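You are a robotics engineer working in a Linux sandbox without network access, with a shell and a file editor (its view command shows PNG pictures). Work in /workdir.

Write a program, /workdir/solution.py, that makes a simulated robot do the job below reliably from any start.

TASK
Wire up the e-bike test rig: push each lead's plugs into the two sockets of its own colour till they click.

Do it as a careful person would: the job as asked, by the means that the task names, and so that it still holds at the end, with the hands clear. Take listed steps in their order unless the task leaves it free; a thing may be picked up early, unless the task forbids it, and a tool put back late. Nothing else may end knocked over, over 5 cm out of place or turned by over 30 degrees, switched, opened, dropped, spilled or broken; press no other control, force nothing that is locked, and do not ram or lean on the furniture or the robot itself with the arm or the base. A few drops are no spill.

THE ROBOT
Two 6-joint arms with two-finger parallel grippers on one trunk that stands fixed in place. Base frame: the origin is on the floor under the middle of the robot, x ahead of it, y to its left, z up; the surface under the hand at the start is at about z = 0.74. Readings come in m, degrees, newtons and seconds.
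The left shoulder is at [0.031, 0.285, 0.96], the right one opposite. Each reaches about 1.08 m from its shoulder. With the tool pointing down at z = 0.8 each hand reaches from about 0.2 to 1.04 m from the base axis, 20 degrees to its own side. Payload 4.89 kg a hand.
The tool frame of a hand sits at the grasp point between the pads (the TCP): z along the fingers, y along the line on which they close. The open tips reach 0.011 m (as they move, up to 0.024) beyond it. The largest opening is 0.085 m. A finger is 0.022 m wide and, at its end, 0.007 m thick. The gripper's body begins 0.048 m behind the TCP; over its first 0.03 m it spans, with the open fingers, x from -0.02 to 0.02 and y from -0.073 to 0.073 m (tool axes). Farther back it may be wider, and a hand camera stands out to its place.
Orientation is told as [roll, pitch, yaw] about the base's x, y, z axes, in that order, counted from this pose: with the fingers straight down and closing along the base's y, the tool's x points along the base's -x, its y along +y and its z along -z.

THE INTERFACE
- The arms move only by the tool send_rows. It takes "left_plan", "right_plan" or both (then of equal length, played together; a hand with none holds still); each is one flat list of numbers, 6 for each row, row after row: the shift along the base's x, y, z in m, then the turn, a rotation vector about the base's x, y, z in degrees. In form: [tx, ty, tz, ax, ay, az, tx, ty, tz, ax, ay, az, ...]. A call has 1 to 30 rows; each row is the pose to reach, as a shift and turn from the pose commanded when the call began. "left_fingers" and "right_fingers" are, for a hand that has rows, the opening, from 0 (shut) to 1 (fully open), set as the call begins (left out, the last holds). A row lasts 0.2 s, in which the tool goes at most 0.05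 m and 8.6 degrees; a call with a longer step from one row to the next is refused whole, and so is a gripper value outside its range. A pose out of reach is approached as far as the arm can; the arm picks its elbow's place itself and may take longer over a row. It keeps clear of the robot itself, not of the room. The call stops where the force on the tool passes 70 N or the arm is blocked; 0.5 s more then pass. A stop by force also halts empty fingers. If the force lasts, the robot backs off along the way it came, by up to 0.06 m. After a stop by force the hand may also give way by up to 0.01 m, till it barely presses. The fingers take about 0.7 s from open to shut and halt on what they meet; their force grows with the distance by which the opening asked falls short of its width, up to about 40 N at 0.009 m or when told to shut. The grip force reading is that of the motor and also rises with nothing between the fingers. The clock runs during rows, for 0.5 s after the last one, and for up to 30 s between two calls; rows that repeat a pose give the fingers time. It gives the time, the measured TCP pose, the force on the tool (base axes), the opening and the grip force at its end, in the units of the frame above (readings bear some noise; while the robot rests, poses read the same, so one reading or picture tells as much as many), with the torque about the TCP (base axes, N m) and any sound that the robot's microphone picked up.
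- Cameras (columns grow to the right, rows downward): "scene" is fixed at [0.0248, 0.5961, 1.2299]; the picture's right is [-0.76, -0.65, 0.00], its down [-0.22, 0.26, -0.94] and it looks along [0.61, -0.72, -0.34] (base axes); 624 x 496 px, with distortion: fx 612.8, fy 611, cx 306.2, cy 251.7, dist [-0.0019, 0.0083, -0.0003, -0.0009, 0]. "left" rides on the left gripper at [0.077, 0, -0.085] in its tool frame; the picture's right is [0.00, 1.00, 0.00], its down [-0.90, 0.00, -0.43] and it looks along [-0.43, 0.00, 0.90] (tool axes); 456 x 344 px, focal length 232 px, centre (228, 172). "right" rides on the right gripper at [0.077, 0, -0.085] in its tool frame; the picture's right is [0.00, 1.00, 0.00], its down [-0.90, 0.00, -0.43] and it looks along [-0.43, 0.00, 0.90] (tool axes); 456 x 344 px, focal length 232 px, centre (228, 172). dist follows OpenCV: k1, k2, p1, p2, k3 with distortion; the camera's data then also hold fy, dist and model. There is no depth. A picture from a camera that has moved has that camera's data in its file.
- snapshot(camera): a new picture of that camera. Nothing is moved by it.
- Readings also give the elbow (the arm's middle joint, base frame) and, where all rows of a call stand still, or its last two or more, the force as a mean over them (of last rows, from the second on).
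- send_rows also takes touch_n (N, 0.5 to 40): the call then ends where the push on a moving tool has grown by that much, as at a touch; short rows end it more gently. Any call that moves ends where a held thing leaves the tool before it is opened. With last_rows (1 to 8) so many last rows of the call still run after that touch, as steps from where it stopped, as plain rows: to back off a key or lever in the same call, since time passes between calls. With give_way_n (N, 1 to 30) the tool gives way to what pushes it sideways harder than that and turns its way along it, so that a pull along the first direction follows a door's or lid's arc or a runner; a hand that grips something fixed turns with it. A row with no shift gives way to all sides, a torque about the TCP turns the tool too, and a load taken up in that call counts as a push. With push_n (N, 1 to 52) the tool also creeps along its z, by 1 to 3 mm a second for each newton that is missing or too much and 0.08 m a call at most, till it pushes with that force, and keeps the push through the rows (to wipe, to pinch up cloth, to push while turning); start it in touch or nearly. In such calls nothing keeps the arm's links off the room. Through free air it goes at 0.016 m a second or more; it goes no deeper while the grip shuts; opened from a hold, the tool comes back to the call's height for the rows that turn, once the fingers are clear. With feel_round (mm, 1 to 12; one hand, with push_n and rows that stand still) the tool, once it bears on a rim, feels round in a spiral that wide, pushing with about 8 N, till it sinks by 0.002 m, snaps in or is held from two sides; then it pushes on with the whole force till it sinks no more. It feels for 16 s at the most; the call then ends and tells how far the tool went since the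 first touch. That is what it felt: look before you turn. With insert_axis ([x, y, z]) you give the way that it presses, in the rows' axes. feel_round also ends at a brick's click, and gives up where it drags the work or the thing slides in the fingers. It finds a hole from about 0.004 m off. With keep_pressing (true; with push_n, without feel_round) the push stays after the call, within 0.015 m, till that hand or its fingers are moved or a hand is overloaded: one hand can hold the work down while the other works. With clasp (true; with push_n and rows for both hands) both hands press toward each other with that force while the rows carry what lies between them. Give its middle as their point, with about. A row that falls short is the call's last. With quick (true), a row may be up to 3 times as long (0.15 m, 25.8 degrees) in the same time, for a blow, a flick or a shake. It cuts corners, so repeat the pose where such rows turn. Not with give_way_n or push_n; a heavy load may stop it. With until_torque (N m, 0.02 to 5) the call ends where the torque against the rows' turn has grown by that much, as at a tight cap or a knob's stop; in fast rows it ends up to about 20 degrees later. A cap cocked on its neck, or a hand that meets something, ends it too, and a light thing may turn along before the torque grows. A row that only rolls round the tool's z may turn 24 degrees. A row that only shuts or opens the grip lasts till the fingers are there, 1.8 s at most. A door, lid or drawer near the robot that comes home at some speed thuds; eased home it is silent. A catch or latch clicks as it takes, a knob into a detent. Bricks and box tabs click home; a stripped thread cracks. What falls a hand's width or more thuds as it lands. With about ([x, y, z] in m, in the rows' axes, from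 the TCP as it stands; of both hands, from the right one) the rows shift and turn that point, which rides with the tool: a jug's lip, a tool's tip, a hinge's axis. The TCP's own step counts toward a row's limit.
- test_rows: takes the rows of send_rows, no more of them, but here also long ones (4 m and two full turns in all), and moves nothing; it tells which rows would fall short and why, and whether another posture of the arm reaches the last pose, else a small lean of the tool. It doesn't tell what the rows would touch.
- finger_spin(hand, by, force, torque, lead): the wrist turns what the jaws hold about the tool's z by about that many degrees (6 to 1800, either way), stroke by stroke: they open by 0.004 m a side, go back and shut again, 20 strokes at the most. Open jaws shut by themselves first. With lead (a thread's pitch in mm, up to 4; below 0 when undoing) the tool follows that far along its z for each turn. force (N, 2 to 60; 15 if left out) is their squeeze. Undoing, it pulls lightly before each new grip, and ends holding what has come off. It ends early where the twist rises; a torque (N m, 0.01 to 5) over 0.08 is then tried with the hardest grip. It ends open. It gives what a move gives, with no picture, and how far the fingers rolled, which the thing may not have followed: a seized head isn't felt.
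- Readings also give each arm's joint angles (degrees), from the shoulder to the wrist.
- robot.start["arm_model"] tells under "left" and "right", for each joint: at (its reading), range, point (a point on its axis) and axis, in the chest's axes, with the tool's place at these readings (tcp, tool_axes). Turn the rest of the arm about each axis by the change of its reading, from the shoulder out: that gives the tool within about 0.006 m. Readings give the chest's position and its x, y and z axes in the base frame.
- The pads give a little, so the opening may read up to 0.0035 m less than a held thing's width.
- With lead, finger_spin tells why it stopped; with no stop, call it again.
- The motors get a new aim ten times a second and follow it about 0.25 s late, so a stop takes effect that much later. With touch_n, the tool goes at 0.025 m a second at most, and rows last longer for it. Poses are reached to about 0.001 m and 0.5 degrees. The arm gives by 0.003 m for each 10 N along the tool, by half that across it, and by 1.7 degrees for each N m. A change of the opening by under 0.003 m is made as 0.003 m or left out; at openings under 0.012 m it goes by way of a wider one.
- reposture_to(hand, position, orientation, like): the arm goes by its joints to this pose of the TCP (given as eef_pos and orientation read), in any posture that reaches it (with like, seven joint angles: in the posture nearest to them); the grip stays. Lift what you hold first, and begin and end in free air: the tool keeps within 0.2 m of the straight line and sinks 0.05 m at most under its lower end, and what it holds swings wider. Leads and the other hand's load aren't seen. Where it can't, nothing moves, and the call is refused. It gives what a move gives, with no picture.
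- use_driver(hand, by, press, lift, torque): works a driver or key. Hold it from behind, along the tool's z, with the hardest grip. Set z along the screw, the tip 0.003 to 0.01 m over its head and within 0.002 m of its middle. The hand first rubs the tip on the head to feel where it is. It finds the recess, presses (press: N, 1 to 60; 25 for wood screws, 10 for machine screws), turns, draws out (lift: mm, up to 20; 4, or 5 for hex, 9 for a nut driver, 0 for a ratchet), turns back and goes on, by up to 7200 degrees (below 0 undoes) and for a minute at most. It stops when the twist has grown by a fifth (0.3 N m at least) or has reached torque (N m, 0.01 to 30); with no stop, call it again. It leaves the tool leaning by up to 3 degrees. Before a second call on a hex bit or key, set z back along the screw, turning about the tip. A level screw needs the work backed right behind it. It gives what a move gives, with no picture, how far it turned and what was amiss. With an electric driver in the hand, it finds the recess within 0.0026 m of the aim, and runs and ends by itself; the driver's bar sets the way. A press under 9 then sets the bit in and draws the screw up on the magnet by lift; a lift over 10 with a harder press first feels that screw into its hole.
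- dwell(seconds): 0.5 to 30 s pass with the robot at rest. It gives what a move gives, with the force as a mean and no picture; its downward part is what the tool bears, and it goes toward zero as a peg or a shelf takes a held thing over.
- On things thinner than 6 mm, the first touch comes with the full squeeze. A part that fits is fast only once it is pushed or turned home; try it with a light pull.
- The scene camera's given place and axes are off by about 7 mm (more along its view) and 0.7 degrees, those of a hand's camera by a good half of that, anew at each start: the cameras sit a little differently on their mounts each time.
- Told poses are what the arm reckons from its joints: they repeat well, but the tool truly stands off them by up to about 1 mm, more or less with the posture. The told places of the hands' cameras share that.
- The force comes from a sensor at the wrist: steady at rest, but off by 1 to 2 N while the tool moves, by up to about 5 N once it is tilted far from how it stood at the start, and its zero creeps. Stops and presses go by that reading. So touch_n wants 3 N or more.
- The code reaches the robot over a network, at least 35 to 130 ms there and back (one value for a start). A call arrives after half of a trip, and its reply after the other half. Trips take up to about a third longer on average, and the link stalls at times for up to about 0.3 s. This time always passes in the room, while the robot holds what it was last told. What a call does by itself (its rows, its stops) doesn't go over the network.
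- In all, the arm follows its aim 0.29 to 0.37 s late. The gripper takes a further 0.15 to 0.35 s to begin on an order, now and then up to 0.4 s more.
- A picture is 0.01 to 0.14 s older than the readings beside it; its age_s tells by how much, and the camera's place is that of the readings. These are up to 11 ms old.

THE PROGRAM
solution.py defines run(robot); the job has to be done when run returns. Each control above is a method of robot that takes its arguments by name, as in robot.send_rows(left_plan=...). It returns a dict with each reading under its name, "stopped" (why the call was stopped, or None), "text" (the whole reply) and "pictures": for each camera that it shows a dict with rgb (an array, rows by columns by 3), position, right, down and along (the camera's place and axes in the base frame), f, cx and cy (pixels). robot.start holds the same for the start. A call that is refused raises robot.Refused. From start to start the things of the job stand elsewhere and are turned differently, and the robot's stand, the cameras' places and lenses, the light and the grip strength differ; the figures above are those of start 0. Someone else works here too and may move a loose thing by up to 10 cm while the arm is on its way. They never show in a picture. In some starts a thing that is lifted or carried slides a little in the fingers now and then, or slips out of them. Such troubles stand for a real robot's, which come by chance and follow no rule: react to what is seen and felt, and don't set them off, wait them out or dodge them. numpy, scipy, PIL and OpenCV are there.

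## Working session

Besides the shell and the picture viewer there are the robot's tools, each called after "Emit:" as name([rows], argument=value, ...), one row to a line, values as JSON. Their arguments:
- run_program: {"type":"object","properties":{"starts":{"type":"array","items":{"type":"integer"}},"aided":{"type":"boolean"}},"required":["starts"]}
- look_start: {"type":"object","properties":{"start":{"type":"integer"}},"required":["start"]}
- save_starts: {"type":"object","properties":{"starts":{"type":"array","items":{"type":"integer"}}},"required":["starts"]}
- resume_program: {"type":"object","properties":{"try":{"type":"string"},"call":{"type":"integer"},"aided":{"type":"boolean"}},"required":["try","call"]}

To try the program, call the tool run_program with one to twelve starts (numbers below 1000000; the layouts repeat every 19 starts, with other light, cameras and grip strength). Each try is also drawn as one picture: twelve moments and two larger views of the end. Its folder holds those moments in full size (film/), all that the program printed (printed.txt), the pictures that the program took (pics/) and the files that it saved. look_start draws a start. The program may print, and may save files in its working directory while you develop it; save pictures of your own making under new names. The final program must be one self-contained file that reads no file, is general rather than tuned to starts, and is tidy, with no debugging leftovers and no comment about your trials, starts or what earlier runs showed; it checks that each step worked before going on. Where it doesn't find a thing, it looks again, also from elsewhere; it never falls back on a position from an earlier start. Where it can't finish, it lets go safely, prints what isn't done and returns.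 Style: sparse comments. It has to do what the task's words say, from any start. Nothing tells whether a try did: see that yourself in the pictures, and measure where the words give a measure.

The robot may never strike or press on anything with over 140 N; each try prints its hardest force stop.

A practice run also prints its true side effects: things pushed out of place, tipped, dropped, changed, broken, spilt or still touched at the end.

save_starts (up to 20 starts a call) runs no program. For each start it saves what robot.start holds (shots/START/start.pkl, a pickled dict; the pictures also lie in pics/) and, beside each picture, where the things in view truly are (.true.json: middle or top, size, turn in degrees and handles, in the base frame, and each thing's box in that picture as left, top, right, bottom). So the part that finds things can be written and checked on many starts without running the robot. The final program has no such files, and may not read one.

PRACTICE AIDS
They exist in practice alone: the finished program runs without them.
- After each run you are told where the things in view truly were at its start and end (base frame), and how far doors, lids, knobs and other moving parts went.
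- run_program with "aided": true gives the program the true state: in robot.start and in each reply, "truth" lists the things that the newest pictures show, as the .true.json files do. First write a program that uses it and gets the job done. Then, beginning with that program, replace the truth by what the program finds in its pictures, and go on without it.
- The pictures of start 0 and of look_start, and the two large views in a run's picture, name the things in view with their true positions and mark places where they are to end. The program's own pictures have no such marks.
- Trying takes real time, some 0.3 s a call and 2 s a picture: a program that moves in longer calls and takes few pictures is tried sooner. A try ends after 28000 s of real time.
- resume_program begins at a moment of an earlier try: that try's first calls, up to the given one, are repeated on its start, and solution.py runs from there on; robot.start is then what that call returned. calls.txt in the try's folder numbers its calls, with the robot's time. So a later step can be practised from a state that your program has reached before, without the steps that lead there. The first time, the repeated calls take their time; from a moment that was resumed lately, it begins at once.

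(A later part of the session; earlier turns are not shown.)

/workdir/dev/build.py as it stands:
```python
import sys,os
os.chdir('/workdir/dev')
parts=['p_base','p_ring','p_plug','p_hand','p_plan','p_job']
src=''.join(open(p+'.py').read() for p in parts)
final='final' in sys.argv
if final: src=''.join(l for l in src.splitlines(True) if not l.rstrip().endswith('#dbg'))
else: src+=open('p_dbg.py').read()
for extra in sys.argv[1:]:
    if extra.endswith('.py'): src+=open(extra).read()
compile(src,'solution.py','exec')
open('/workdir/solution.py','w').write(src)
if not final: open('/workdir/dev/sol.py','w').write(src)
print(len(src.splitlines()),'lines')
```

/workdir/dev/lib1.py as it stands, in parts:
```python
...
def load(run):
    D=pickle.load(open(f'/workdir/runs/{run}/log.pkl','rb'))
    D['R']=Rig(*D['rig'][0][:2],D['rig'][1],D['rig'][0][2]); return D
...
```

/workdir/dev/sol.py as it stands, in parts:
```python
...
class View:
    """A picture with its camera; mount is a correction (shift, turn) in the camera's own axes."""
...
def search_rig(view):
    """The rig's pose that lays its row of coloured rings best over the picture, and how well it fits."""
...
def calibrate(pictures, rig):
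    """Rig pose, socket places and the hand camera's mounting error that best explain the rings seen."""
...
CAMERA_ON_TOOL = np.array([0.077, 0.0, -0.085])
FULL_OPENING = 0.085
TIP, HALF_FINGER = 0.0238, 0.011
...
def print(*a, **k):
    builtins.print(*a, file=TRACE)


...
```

```bash
cd /workdir/dev; python build.py; cat lib1.py | head -60; cat ../shots/239/pics/000_left.true.json | head -c 700; echo; cat ../runs/028_start239/pics/018_left.json; ls -d ../runs/0[12]* | wc -l; cat bench.py | head -50
```

```text
1556 lines
import sys,pickle,time,re; sys.path.insert(0,'/workdir/dev')
from sol import *
from builtins import print
from PIL import Image, ImageDraw
import glob
def load(run):
    D=pickle.load(open(f'/workdir/runs/{run}/log.pkl','rb'))
    D['R']=Rig(*D['rig'][0][:2],D['rig'][1],D['rig'][0][2]); return D
def mklook(D,i):
    e=D['log'][i]; D['R'].origin=e.get('origin',D['R'].origin); return Look(View(e['pic'],e.get('mount',D['mount'])),D['R'],e['tips'],0.9 if e['tag']=='pre' else 0.3)
def mkscene(D,i):
    n=0
    while i+n<len(D['log']) and D['log'][i+n]['tag']=='survey' and n<4: n+=1
    return Scene([mklook(D,i+k) for k in range(n)],D['R'],D['log'][i]['seated'])
RGB=dict(red=(220,30,30),purple=(140,50,200),blue=(30,90,230),green=(20,160,60),white=(200,200,200),yellow=(230,200,0))
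def draw(sc,k=2000,grips=()):
    rig=sc.rig; W=Image.new('RGB',(int(0.87*k),int(0.28*k)+int(0.06*k)),(40,40,40)); dr=ImageDraw.Draw(W)
    xy=lambda s,d:((s+0.42)*k,(0.28-d)*k)
    for c,P in sc.cloud.items():
        L=rig.local(P); L=L[np.argsort(L[:,2])]
        for s,d,h in L:
            x,y=xy(s,d); col=RGB[c]
            if h>0.0196: dr.rectangle((x-1,y-1,x+1,y+1),fill=tuple(int(0.5*v+127) for v in col))
            else: dr.rectangle((x-1,y-1,x+1,y+1),fill=tuple(int(0.7*v) for v in col))
            dr.point((x,0.34*k-h*k),fill=col)
    for c,ps in sc.plugs.items():
        for p in ps:
            a,b=rig.local(p.centre+np.outer([-0.0245,0.0245],plug_axes(p.pose)))
            dr.line(xy(*a[:2])+xy(*b[:2]),fill=(0,255,255)); x,y=xy(*b[:2]); dr.ellipse((x-2,y-2,x+2,y+2),fill=(0,255,255))
            dr.text(xy(*a[:2]),'%.2f h%.0f'%(p.score,rig.local(p.centre)[2]*1e3),fill=(255,255,255))
    for c in COLOURS:
        for s in SOCKETS[c]:
            x,y=xy(s,0); dr.rectangle((x-10,y-3,x+10,y+3),fill=RGB[c] if s in sc.seated else None,outline=RGB[c])
    return W
def stack(ims,out,cols=1):
    w=max(i.width for i in ims); h=max(i.height for i in ims)
    W=Image.new('RGB',(w*cols,h*((len(ims)+cols-1)//cols)))
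    for k,im in enumerate(ims): W.paste(im,(w*(k%cols),h*(k//cols)))
    W.save('/workdir/view/'+out+'.png')
def hovered(D,i):
    """scene refined with hover look at index i, and the plug hovered over"""
    j=i-1
    while D['log'][j]['tag']!='survey': j-=1
    while j>0 and D['log'][j-1]['tag']=='survey' and D['log'][j-1]['seated']==D['log'][j]['seated'] and i-j<4: j-=1
    sc=mkscene(D,j); e=D['log'][i]; aim=e['p']+0.095*e['R'][:,2]
    p=min(sc.loose(),key=lambda p:np.linalg.norm(p.centre-aim))
    return sc,sc.refine(mklook(D,i),p) or p
def local_draw(sc,p,grip=None,goal=None,k=2400,size=460):
    """obstacles round a plug, rig face at the bottom"""
    rig=sc.rig; W=Image.new('RGB',(size,size),(30,30,30)); dr=ImageDraw.Draw(W); P=sc.obstacles(p,sc.trace(p)[:4]); P=P[np.argsort(P[:,2])]
    c0=rig.local(p.centre)
    def xy(q): s,d,_=rig.local(q[:3])-c0; return (size/2+s*k,size*0.65-d*k)
    dr.line([(0,size*0.65+c0[1]*k),(size,size*0.65+c0[1]*k)],fill=(120,120,120))
    for q in P:
        h=(q[2]-rig.bench); x,y=xy(q); c=[(60,60,255),(0,200,255),(0,220,0),(255,255,0),(255,128,0),(255,0,0),(255,0,255)][int(np.clip(h/0.0065,0,6))]; r=q[3]*k
        dr.ellipse((x-r,y-r,x+r,y+r),fill=c)
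    def plug(pose,c):
        for q in plug_balls(pose): x,y=xy(q); r=q[3]*k; dr.ellipse((x-r,y-r,x+r,y+r),outline=c)
    plug(p.pose,(255,255,255))
    for q,_ in sc.trace(p): x,y=xy(q); dr.ellipse((x-2,y-2,x+2,y+2),outline=(255,255,255))
{"time_s": 0.0, "things": [{"name": "red lead", "centre": [0.876, 0.094, 0.743], "corners": [[0.839, 0.028, 0.746], [0.88, 0.018, 0.746], [0.902, 0.146, 0.742], [0.869, 0.153, 0.742]], "top_z": 0.746, "box": [151, 240, 181, 255]}, {"name": "red plug", "centre": [0.875, -0.004, 0.746], "size": [0.013, 0.013, 0.05], "yaw": 167.0, "tilt": 90, "foot_top_z": [0.74, 0.753]}, {"name": "red plug", "centre": [0.834, 0.006, 0.746], "size": [0.013, 0.013, 0.05], "yaw": 167.0, "tilt": 90, "foot_top_z": [0.74, 0.753]}, {"name": "purple lead", "centre": [0.743, 0.133, 0.743], "corners": [[0.709, 0.066, 0.746], [0.75, 0.058, 0.746], [0.772, 0.183, 0.742], [0.736, 0.19, 0.742]], "top_z": 0.746, "box": [139,
{"position": [0.7977, 0.2373, 0.9602], "right": [1.0, 0.0051, 0.0039], "down": [0.0005, -0.6755, 0.7374], "along": [0.0064, -0.7373, -0.6755], "f": 232.4, "cx": 228.0, "cy": 172.0, "age_s": 0.036}121
from lib1 import *
import sol
cases=pickle.load(open('bench.pkl','rb'))
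def evaluate(fit,name,Lk=None):
    rows={}
    for c in cases:
        rig=Rig(*c['rig'][0][:2],c['rig'][1],c['rig'][0][2]); looks=[(Lk or sol.Look)(View(e['pic'],c['mount']),rig,e['tips']) for e in c['es']]
        p=fit(looks,Plug(c['col'],c['pose'],0),rig); t=c['truth']
        if t: e=p.centre-np.array(t['centre'])-[0,0,rig.bench-0.74]; pe=np.degrees(p.pitch)-(t['tilt']-90); ax=e@unit(p.heading)
        elif c['col']=='yellow': e=p.centre*[0,0,1]-[0,0,rig.bench+0.0063]; pe=np.degrees(p.pitch); ax=0
        else: continue
        rows.setdefault(c['col'],[]).append((ax*1e3,e[2]*1e3,pe,e[2]*1e3+24.5*np.radians(pe),p.score))
    print(name)
    for col,r in rows.items():
        r=np.array(r); print('  %-7s n%2d mean'%(col,len(r)),r.mean(0).round(2),'sd',r[:,:4].std(0).round(2),'worst pin',np.abs(r[:,3]).max().round(1),'min sc',r[:,4].min().round(2))
if __name__=='__main__': evaluate(lambda looks,p,rig: fit_plug(looks+looks[-1:],p,rig.bench),'now')
```

```bash
cd /workdir/dev; cat > mkfirst.py <<'E'
"""First survey of every recorded try, with the true plug places of its layout."""
from lib1 import *
import json,os
from multiprocessing import Pool
def pic(j):
    p=json.load(open(j)); p['rgb']=cv2.imread(j[:-4]+'png')[...,::-1].copy(); return p
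def tips_of(p,width=0.085):
    # the tool's pose from the camera's told one
    C=np.column_stack([p['right'],p['down'],p['along']]); M=np.column_stack([[0,1,0],[-0.9026,0,-0.4305],[-0.4305,0,0.9026]])
    R=C@np.linalg.inv(M); pos=np.array(p['position'])-R@CAMERA_ON_TOOL
    reach=TIP-0.0125*(width/FULL_OPENING)**2
    return pos+np.array([(HALF_FINGER,y*width,reach) for y in (-.5,.5)])@R.T
def one(r):
    st=int(r.split('start')[1]); js=sorted(glob.glob(r+'/pics/*_left.json'),key=lambda p:int(os.path.basename(p).split('_')[0]))
    js=[j for j in js if not os.path.basename(j).startswith('000')]
    if len(js)<12 or int(os.path.basename(js[0]).split('_')[0])>8: return None
    P=[pic(j) for j in js[:10]]
    sc,rig=search_rig(View(P[0])); m=calibrate(P[:6],rig)
    if not m: return None
    rig,mount,places=m
    T=json.load(open(f'/workdir/shots/{st%19}/pics/000_scene.true.json'))['things']
    return dict(run=os.path.basename(r),start=st,rig=(*rig.origin[:2],rig.yaw,rig.bench),mount=mount,pics=P[6:],tips=[tips_of(p) for p in P[6:]],rings=P[:6],truth=[t for t in T if 'plug' in t['name']])
if __name__=='__main__':
    runs=[r for r in sorted(glob.glob('/workdir/runs/0*')) if int(os.path.basename(r)[:3]) in (16,17,18,19,20,21,22,23,25,26,27,28)]
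    with Pool(2) as p: out=[x for x in p.map(one,runs) if x]
    pickle.dump(out,open('first.pkl','wb')); print(len(runs),len(out))
E
OMP_NUM_THREADS=1 timeout 560 python mkfirst.py
```

```text
85 80
```

```bash
cd /workdir/dev; wc -l p_*.py; cat p_base.py
```

```text
  126 p_base.py
  113 p_dbg.py
  113 p_hand.py
  380 p_job.py
  438 p_plan.py
  319 p_plug.py
   67 p_ring.py
 1556 total
import copy
import functools
import itertools
from collections import Counter

import cv2
import numpy as np
from scipy.optimize import least_squares
from scipy.spatial import cKDTree
from scipy.spatial.distance import cdist
from scipy.spatial.transform import Rotation

UP = np.array([0.0, 0.0, 1.0])
COLOURS = ["red", "purple", "blue", "green", "white", "yellow"]
HUES = {"red": (358, 14), "purple": (268, 22), "blue": (216, 18), "green": (135, 35), "yellow": (51, 9)}

# Places along the rig's face, from the controller's middle: (on the controller, on the part's own box).
SOCKETS = {"red": (0.080, 0.290), "purple": (0.048, 0.220), "blue": (0.016, -0.150),
           "green": (-0.016, 0.150), "white": (-0.048, -0.220), "yellow": (-0.080, -0.290)}
BENCH_Z = 0.74
SOCKET_HEIGHT = 0.040
RING_OUTER, RING_INNER = 0.0135, 0.0072


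def unit(angle):
    return np.array([np.cos(angle), np.sin(angle), 0.0])


def wrap(angle):
    return (angle + np.pi) % (2 * np.pi) - np.pi


def turned(vector, angle):
    return Rotation.from_rotvec(angle * UP).apply(vector)


class View:
    """A picture with its camera; mount is a correction (shift, turn) in the camera's own axes."""

    def __init__(self, picture, mount=np.zeros(6)):
        self.picture = picture
        self.rgb = np.asarray(picture["rgb"])
        told = np.column_stack([picture["right"], picture["down"], picture["along"]])
        self.position = np.asarray(picture["position"]) + told @ mount[:3]
        self.axes = told @ Rotation.from_rotvec(mount[3:]).as_matrix()
        self.focal = np.array([picture["f"], picture.get("fy", picture["f"])])
        self.centre = np.array([picture["cx"], picture["cy"]]) - 0.5
        self.dist = picture.get("dist")

    def project(self, points):
        local = (points - self.position) @ self.axes
        xy = local[..., :2] / np.maximum(local[..., 2:], 1e-3)
        if self.dist is not None:
            k1, k2, p1, p2, k3 = self.dist
            x, y = xy[..., 0], xy[..., 1]
            r2 = np.minimum(x * x + y * y, 2.0)
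            gain = 1 + r2 * (k1 + r2 * (k2 + r2 * k3))
            xy = np.stack([x * gain + 2 * p1 * x * y + p2 * (r2 + 2 * x * x),
                           y * gain + 2 * p2 * x * y + p1 * (r2 + 2 * y * y)], -1)
        return xy * self.focal + self.centre

    def sample(self, image, points):
        return sample(image, self.project(points))


def sample(image, pixels):
    """The image's values at pixels (column, row), 0 outside it."""
    grid = np.clip(pixels, -9, 9999).astype(np.float32).reshape(-1, 2)
    rows = np.resize(grid, (len(grid) // 256 + 1, 256, 2))
    values = cv2.remap(image, rows, None, cv2.INTER_LINEAR).reshape((-1,) + image.shape[2:])
    return values[:len(grid)].reshape(pixels.shape[:-1] + image.shape[2:])


class Rig:
    """The rig's frame: s along the sockets' face, d out of it, h above the bench."""

    def __init__(self, x, y, yaw, bench=BENCH_Z):
        self.yaw, self.bench = yaw, bench
        self.origin = np.array([x, y, bench])
        self.axes = np.array([unit(yaw), unit(yaw + np.pi / 2), UP])
        self.inward = yaw - np.pi / 2

    def at(self, s, d, h):
        return self.origin + np.stack(np.broadcast_arrays(s, d, h), -1) @ self.axes

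    def local(self, points):
        return (points - self.origin) @ self.axes.T


def hue_maps(rgb):
    hue, saturation, value = cv2.split(cv2.cvtColor(rgb.astype(np.float32) / 255, cv2.COLOR_RGB2HSV))
    maps = {}
    for colour, (middle, spread) in HUES.items():
        off = (hue - middle + 180) % 360 - 180
        floor = 0.5 if colour == "yellow" else 0.2
        maps[colour] = (np.exp(-0.5 * (off / spread) ** 2) * np.clip((saturation - floor) / 0.2, 0, 1)
                        * np.clip((value - 0.08) / 0.1, 0, 1)).astype(np.float32)
    return maps


def search_rig(view):
    """The rig's pose that lays its row of coloured rings best over the picture, and how well it fits."""
    maps = hue_maps(view.rgb)
    step = 0.004
    xs, ys = np.arange(0.0, 1.3, step), np.arange(-0.7, 0.7, step)
    grid = np.stack(np.broadcast_arrays(xs[None], ys[:, None], BENCH_Z + SOCKET_HEIGHT), -1)
    best = (0.0, None)
    for sector in np.radians(np.arange(-45, 106, 30)):
        on = [0.0103 * (np.cos(a) * unit(sector) + np.sin(a) * UP) for a in np.arange(8) * np.pi / 4]
        off = [0.019 * UP, -0.019 * UP, 0 * UP]
        pixels = [view.project(grid + offset) for offset in on + off]
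        rings = {}
        for colour, image in maps.items():
            values = np.array([sample(image, p) for p in pixels])
            ring = np.clip(values[:8].mean(0) - values[8:].mean(0), 0, 1)
            rings[colour] = cv2.GaussianBlur(cv2.dilate(ring, np.ones((3, 3))), (0, 0), 0.8)
        for yaw in sector + np.radians(np.arange(-15, 15, 0.75)):
            total = 0
            for colour, ring in rings.items():
                for s in SOCKETS[colour]:
                    shift = np.column_stack([np.eye(2), -s * unit(yaw)[:2] / step])
                    total = total + cv2.warpAffine(ring, shift, ring.shape[::-1])
            row, column = np.unravel_index(total.argmax(), total.shape)
            if total[row, column] / 10 > best[0]:
                best = (total[row, column] / 10, Rig(xs[column], ys[row], yaw))
    return best
```

```bash
cd /workdir/dev; cat p_plug.py
```

```text
# A plug's outline: radius at places along its axis, counted from its middle towards the pin.
OUTLINE_T = np.array([-0.0245, -0.013, -0.0105, 0.016])
OUTLINE_R = np.array([0.0032, 0.0049, 0.0063, 0.0061])
PLUG_RADIUS, PLUG_FRONT, PIN_TIP, CABLE_RADIUS = 0.0063, 0.016, 0.0245, 0.0023

# Log ratios red/green and blue/green of each lead, relative to those of the bench.
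TINTS = {"red": (0.88, 0.17), "purple": (0.2, 0.95), "blue": (-0.55, 0.8),
         "green": (-0.9, -0.24), "white": (-0.12, 0.26), "yellow": (0.0, -0.75)}

CELL = 0.0015
MAP_S, MAP_D = np.meshgrid(np.arange(-0.42, 0.45, CELL), np.arange(0.006, 0.28, CELL))


def tint_maps(rgb, bench, window, shade):
    """For each lead colour, how much of each pixel it covers.

    window is a patch wider than a plug; shade tells how much darker than the bench (log) the white lead may be.
    """
    ratio = np.log((rgb.astype(np.float32) + 12) / (np.asarray(bench, np.float32) + 12))
    light = ratio[..., 1]
    a, b = ratio[..., 0] - light, ratio[..., 2] - light
    maps = {}
    for colour, (ta, tb) in TINTS.items():
        size = ta * ta + tb * tb
        along, across = (a * ta + b * tb) / size, np.abs(a * tb - b * ta) / size
        aligned = np.clip((0.6 * along + 0.03 / size ** 0.5 - across) / (0.25 * np.abs(along) + 1e-3), 0, 1)
        maps[colour] = np.clip(1.25 * along - 0.1, 0, 1) * aligned
    strength = np.hypot(a, b)
    maps["white"] *= np.clip((light + shade) / 0.25, 0, 1) * np.clip((0.6 - strength) / 0.15, 0, 1)
    maps["blue"] *= np.clip(np.maximum((strength - 0.35) / 0.15, -light / 0.15 * (strength > 0.3)), 0, 1)
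    # The yellow lead tinges its own shadow on the wood; it ends where its glow has halved.
    glow = np.exp(light) * (1 - np.exp(b)) * (maps["yellow"] > 0.02)
    brightest = np.maximum(cv2.dilate(cv2.blur(glow, (3, 3)), np.ones((9, 9))), 0.2)
    maps["yellow"] = np.minimum(maps["yellow"], np.clip((glow / brightest - 0.12) / 0.66, 0, 1))
    # Its lit side is as pale as the wood, but less red.
    lit = np.min([(-a - 0.05) / 0.05, (a + 0.25) / 0.05, (light - 0.03) / 0.06, (0.07 - b) / 0.06], axis=0).clip(0)
    maps["yellow"] = np.minimum(maps["yellow"] + lit * (cv2.dilate(maps["yellow"], window) > 0.5), 1)
    halo = cv2.dilate(np.maximum(maps["blue"], maps["purple"]), np.ones((3, 3)))
    maps["white"] *= np.clip(1.5 - 2 * halo, 0, 1)
    return maps


class Look:
    """A hand camera's picture, of use beyond and between the fingertips, with the leads' colours picked out."""

    def __init__(self, view, rig, fingertips, shade):
        self.view = view
        self.tips = view.project(fingertips)
        pixels = view.project(rig.at(*np.meshgrid(np.arange(-0.32, 0.4, 0.004), np.arange(0.02, 0.22, 0.004)), 0))
        bench = sample(view.rgb, pixels)[self.shows(pixels)]
        self.pixel_size = (view.position[2] - rig.bench) / view.focal[0]
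        window = np.ones([2 * int(0.013 / self.pixel_size) + 1] * 2)
        wood = np.median(bench if len(bench) > 50 else view.rgb[0], axis=0)
        self.tints = tint_maps(view.rgb, wood, window, shade)
        # Sheen and floor are as pale as the white lead, but wider.
        narrow = cv2.morphologyEx(self.tints["white"], cv2.MORPH_TOPHAT, window)
        self.masks = {colour: (narrow if colour == "white" else tint) > 0.4 for colour, tint in self.tints.items()}

    def shows(self, pixels):
        u, v = pixels[..., 0], pixels[..., 1]
        height, width = self.view.rgb.shape[:2]
        (left, right), row = np.sort(self.tips[:, 0]), self.tips[:, 1].min()
        gap = (np.abs(u - (left + right) / 2) < 0.42 * (right - left)) & (v < 0.8 * height)
        return (u > 1) & (u < width - 2) & (v > 1) & ((v < row - 2) | gap)

    def silhouette(self, balls, margin):
        """Where balls (x, y, z, radius) show in the picture, with a margin in pixels."""
        view, mask = self.view, np.zeros(self.view.rgb.shape[:2], np.uint8)
        sizes = balls[:, 3] * view.focal[0] / np.maximum((balls[:, :3] - view.position) @ view.axes[:, 2], 0.02)
        for pixel, size in zip(view.project(balls[:, :3]).clip(-999, 9999).round().astype(int), sizes):
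            cv2.circle(mask, pixel.tolist(), int(size + margin), 1, -1)
        return mask > 0

    def without(self, colour, balls):
        """The same look with things of this colour that are accounted for taken as hiding what lies behind them."""
        look, known = copy.copy(self), self.silhouette(balls, 0.5)
        look.tints = {**self.tints, colour: self.tints[colour] * ~known}
        look.masks = {**self.masks, "known": self.masks.get("known", False) | known}
        return look

    def others(self, colour):
        masks = [mask for other, mask in self.masks.items() if other != colour]
        return cv2.dilate(np.any(masks, axis=0).astype(np.float32), np.ones((3, 3)))


class Plug:
    def __init__(self, colour, pose, score):
        self.colour, self.pose, self.score = colour, np.array(pose, float), score
        self.centre, self.heading, self.pitch = self.pose[:3], self.pose[3], self.pose[4]


def plug_axes(poses):
    heading, pitch = poses[..., 3], poses[..., 4]
    return np.stack([np.cos(heading) * np.cos(pitch), np.sin(heading) * np.cos(pitch), np.sin(pitch)], -1)


def outline(poses, eye, grow):
    """Points on the silhouettes of plugs (x, y, z, heading, pitch) as seen from eye, grown outward."""
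    centre, axis = poses[:, None, :3], plug_axes(poses)[:, None]
    sight = centre - eye
    side = np.cross(axis, sight)
    side /= np.linalg.norm(side, axis=-1, keepdims=True)
    rim = np.cross(axis, side)
    rim *= -np.sign((rim * sight).sum(-1, keepdims=True) * (axis * sight).sum(-1, keepdims=True))
    t = np.arange(-0.023, 0.015, 0.002)[:, None]
    radius = np.interp(t, OUTLINE_T, OUTLINE_R) + grow
    arc = np.radians(np.linspace(35, 145, 10))[:, None]
    front = (PLUG_FRONT + grow) * axis + (OUTLINE_R[-1] + 0.5 * grow) * (np.cos(arc) * side + np.sin(arc) * rim)
    return centre + np.concatenate([t * axis + radius * side, t * axis - radius * side, front], axis=1)


def outline_steps(look, colour, poses, margin):
    inner, outer = (look.view.project(outline(poses, look.view.position, g)) for g in (-margin, margin))
    shown = look.shows(outer)
    return (sample(look.tints[colour], inner) - sample(look.tints[colour], outer)) * shown, inner, shown


def likeness(looks, colour, pose):
    """How well a plug at this pose shows in the looks, leaving out what other leads hide."""
    found = expected = 0.0
    for look in looks:
        steps, inner, shown = outline_steps(look, colour, pose[None], 0.002)
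        found += steps.mean()
        expected += np.maximum(shown * (1 - sample(look.others(colour), inner)), steps).mean()
    return float(found / max(expected, 0.5 * min(len(looks), 2)))


def climb(score, start, steps, rounds):
    """Pattern search for the highest score, on ever finer grids."""
    best = np.array(start, float)
    moves = np.array(list(itertools.product(*[(-1, 0, 1) if step else (0,) for step in steps]))) * steps
    for level in range(rounds):
        for _ in range(6):
            trials = best + moves * 0.5 ** level
            choice = trials[score(trials, level).argmax()]
            if np.allclose(choice, best, atol=1e-7, rtol=0):
                break
            best = choice
    return best


def fit_plug(looks, plug, bench):
    """The plug's pose that best fits its outline in the looks."""
    looks = [look for look in looks if look.shows(look.view.project(plug.centre))]
    if not looks:
        return Plug(plug.colour, plug.pose, 0.0)

    def score(poses, level):
        margin = 0.0025 if level < 2 else 0.0013
        fit = sum(outline_steps(look, plug.colour, poses, margin)[0].mean(-1) for look in looks) / len(looks)
        return fit - 4.0 * np.abs(poses[:, 2] - bench - PLUG_RADIUS).clip(0, 0.015) - 0.2 * np.abs(poses[:, 4])

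    stereo = len(looks) > 1
    pose = climb(score, plug.pose, np.array([0.002, 0.002, 0.002 * stereo, 0.08, 0.08 * stereo]), 4)
    return Plug(plug.colour, pose, likeness(looks, plug.colour, pose))


def tail_offset(look, colour, centre, axis, side):
    """How far beside and how far above its expected place the tail of a held plug shows."""
    t = np.arange(-0.029, -0.006, 0.001)
    radius = np.interp(t, np.r_[OUTLINE_T[0] - 0.001, OUTLINE_T], np.r_[CABLE_RADIUS, OUTLINE_R])
    offsets = np.array(list(itertools.product(np.arange(-14, 15) * 0.00025, np.arange(-14, 15) * 0.001)))
    middle = centre + (offsets @ [side, np.cross(axis, side)])[:, None] + np.outer(t, axis)
    inner, outer = (sum(look.view.sample(look.tints[colour], middle + np.outer(radius + grow, way))
                        for way in (side, -side)) for grow in (-0.0009, 0.0007))
    return offsets[((inner - outer).mean(-1) - 6 * np.abs(offsets[:, 1])).argmax()]


def nose_offset(look, colour, centre, axis, side):
    """How far above its expected place the front edge of a held plug shows; 0 if no edge stands out."""
    up, offsets, arc = np.cross(axis, side), np.arange(-14, 15) * 0.0005, np.radians(np.arange(50, 131, 10))[:, None]
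    rim = centre + OUTLINE_R[-1] * (np.cos(arc) * side + np.sin(arc) * up) + offsets[:, None, None] * up
    inner, outer = (look.view.sample(look.tints[colour], rim + (PLUG_FRONT + grow) * axis).mean(-1)
                    for grow in (-0.0012, 0.0012))
    return offsets[(inner - outer).argmax()] if (inner - outer).max() > 0.3 else 0.0


def plug_template(angle):
    y, x = np.mgrid[-22:23, -22:23] * CELL
    t, side = x * np.cos(angle) + y * np.sin(angle), np.abs(y * np.cos(angle) - x * np.sin(angle))
    radius = np.interp(t, OUTLINE_T, OUTLINE_R)
    inside = (t > -0.030) & (t < PLUG_FRONT - 0.001) & (side < radius - 0.001)
    flanks = (t > -0.026) & (t < PLUG_FRONT + 0.003) & (side > radius + 0.002) & (side < radius + 0.006)
    ahead = (t > PIN_TIP - 0.002) & (t < 0.031) & (side < 0.007)
    return (inside / inside.sum() - 0.7 * flanks / flanks.sum() - 0.4 * ahead / ahead.sum()).astype(np.float32)


ANGLES = np.radians(np.arange(0, 360, 10))
TEMPLATES = [plug_template(angle) for angle in ANGLES]


def spot_plugs(looks, rig, colour, height, count):
    """Middles and headings of up to so many shapes like a plug at this height."""
    total = weights = 0
    for look in looks:
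        pixels = look.view.project(rig.at(MAP_S, MAP_D, height))
        tint = sample(look.tints[colour], pixels)
        weight = look.shows(pixels) * np.maximum(1 - 0.9 * sample(look.others(colour), pixels), tint)
        total, weights = total + tint * weight, weights + weight
    image = (total / np.maximum(weights, 0.5)).astype(np.float32)
    scores = np.array([cv2.filter2D(image, -1, shape, borderType=cv2.BORDER_CONSTANT) for shape in TEMPLATES])
    best, spots = scores.max(0), []
    while len(spots) < count and best.max() > 0.35:
        cell = np.unravel_index(best.argmax(), best.shape)
        best[np.hypot(MAP_S - MAP_S[cell], MAP_D - MAP_D[cell]) < 0.012] = 0
        spots.append((rig.at(MAP_S[cell], MAP_D[cell], height), rig.yaw + ANGLES[scores[(..., *cell)].argmax()]))
    return spots


def find_plugs(looks, rig, colour, home):
    """The loose plugs of one colour, on the bench or lying on other leads; home are those that are in."""
    wanted, found = 2 - len(home), []
    rings = np.insert(rig.at(np.array(SOCKETS[colour]), 0, SOCKET_HEIGHT), 3, RING_OUTER, axis=1)
    looks = [look.without(colour, np.concatenate([rings] + [plug_balls(plug.pose) for plug in home])) for look in looks]
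    for height in (PLUG_RADIUS, 0.014, 0.022, 0.032, 0.042, 0.052):
        for centre, heading in spot_plugs(looks, rig, colour, height, wanted + 2):
            found += [fit_plug(looks, Plug(colour, np.r_[centre + shift * unit(turn), turn, 0], 0), rig.bench)
                      for turn, shift in ((heading, 0), (heading + np.pi, -0.006))]
        plugs, rest = [], looks
        for plug in sorted(found, key=lambda plug: -plug.score):
            if (len(plugs) < wanted and lies_loose(rig, plug) and not any(same_plug(other, plug) for other in plugs)
                    and min(plug.score, likeness(rest, colour, plug.pose)) > 0.5):
                plugs.append(plug)
                rest = [look.without(colour, plug_balls(plug.pose)) for look in rest]
        if len(plugs) == wanted and plugs[-1].score > 0.8:
            break
    return plugs


def lies_loose(rig, plug):
    """Whether the plug is neither within the rig nor in line with one of its sockets."""
    s, d, h = rig.local(plug.centre)
    in_line = d < 0.05 and any(np.hypot(s - place, h - SOCKET_HEIGHT) < 0.009 for place in SOCKETS[plug.colour])
    return d > PLUG_FRONT * abs(np.cos(plug.heading - rig.inward)) and not in_line


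def same_plug(a, b):
    offset = b.centre - a.centre
    return abs(offset @ unit(a.heading)) < 0.035 and abs(offset @ unit(a.heading + np.pi / 2)) < 0.009


def plug_balls(pose):
    """A plug as a row of balls (x, y, z, radius), from its tail to its pin."""
    t = np.r_[np.arange(-0.023, 0.014, 0.003), 0.019, 0.022]
    radius = np.where(t > PLUG_FRONT, 0.003, np.interp(t, OUTLINE_T, OUTLINE_R))
    return np.column_stack([pose[:3] + np.outer(t, plug_axes(pose)), radius])


def cable_maps(look, plugs):
    """For each colour: the pixels along its cable's middle, and a map of how likely that middle is elsewhere."""
    covered = {colour: np.zeros(look.view.rgb.shape[:2], bool) for colour in COLOURS}
    for plug in plugs:
        for colour in (plug.colour, "white"):
            covered[colour] |= look.silhouette(plug_balls(plug.pose), 2)
    maps = {}
    for colour in COLOURS:
        free = ~covered[colour]
        soft = cv2.GaussianBlur(look.tints[colour] * free, (0, 0), CABLE_RADIUS / look.pixel_size)
        mask = look.masks[colour] & free
        depth = cv2.distanceTransform(mask.astype(np.uint8), cv2.DIST_L2, 5) + 2 * soft
        ridge = mask & (soft > 0.36) & (depth > cv2.dilate(depth, np.ones((3, 3))) - 0.4)
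        middle = np.argwhere(ridge)[:, ::-1]
        hidden = np.maximum(look.others(colour), covered["white"])
        maps[colour] = middle[look.shows(middle)], np.maximum(np.minimum(soft / 0.65, 1.15), 0.55 * hidden)
    return maps


def find_cables(looks, rig, plugs):
    """For each colour, points along its cable: each from the first look that shows it, as high as the others say."""
    maps = [cable_maps(look, plugs) for look in looks]
    heights = np.arange(CABLE_RADIUS, 0.07, 0.0015)
    cables = {colour: np.empty((0, 3)) for colour in COLOURS}
    for (i, look), colour in itertools.product(enumerate(looks), COLOURS):
        pixels, view = maps[i][colour][0][:1500], look.view
        if len(pixels) < 4:
            continue
        rays = np.column_stack([(pixels - view.centre) / view.focal, np.ones(len(pixels))]) @ view.axes.T
        points = view.position + (rays / rays[:, 2:])[:, None] * (rig.bench + heights - view.position[2])[:, None]
        votes = []
        for other, seen in zip(looks, maps):
            if other is not look:
                at = other.view.project(points)
                votes.append(np.where(other.shows(at), sample(seen[colour][1], at), 0.5))
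        weights = np.exp(-0.5 * (cdist(pixels, pixels) * look.pixel_size / 0.005) ** 2)
        scores = weights @ np.mean(votes, axis=0) / weights.sum(1, keepdims=True)
        level = (scores - 1.5 * heights).argmax(1)
        on_bench = rig.local(points[:, 0])[:, 0] > (-0.335 if colour == "white" else -0.45)
        points, scores = points[np.arange(len(level)), level], scores[np.arange(len(level)), level]
        s, d, h = rig.local(points).T
        keep = on_bench & (scores > 0.45) & (h < 0.062) & (d > np.where(h < 0.012, 0.006, 0.02))
        keep &= (d < 0.3) & (s < 0.45)
        keep &= (cdist(points, points[keep]) < 0.007).sum(1) * look.pixel_size > 0.005
        for earlier in looks[:i]:
            keep &= ~earlier.shows(earlier.view.project(points))
        cables[colour] = np.concatenate([cables[colour], points[keep]])
    return {colour: bridged(points, [plug for plug in plugs if plug.colour == colour])
            for colour, points in cables.items()}


def thinned(points):
    return points[np.unique((points / 0.0015).round(), axis=0, return_index=True)[1]]


def bridged(points, plugs):
    """A cable's points, with the hidden stretches filled in between ends that face each other."""
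    points = thinned(points)
    near = cdist(points[:, :2], points[:, :2]) < 0.008
    ways = (points - near @ points / near.sum(1, keepdims=True))[:, :2]
    last = np.linalg.norm(ways, axis=1) > 0.0028
    ends = np.concatenate([points[last]] + [plug_balls(plug.pose)[:1, :3] for plug in plugs])
    ways = np.concatenate([ways[last]] + [-unit(plug.heading)[None, :2] for plug in plugs])
    spans = (ends - ends[:, None])[..., :2]
    gaps = cdist(ends, ends)
    facing = np.einsum("abk,ak->ab", spans, ways) > 0.8 * gaps * np.linalg.norm(ways, axis=1, keepdims=True)
    gaps = np.where(facing & facing.T, gaps, np.inf)
    links = [np.linspace(end, ends[row.argmin()], 24) for end, row in zip(ends, gaps) if row.min() < 0.045]
    return thinned(np.concatenate([points] + links))
```

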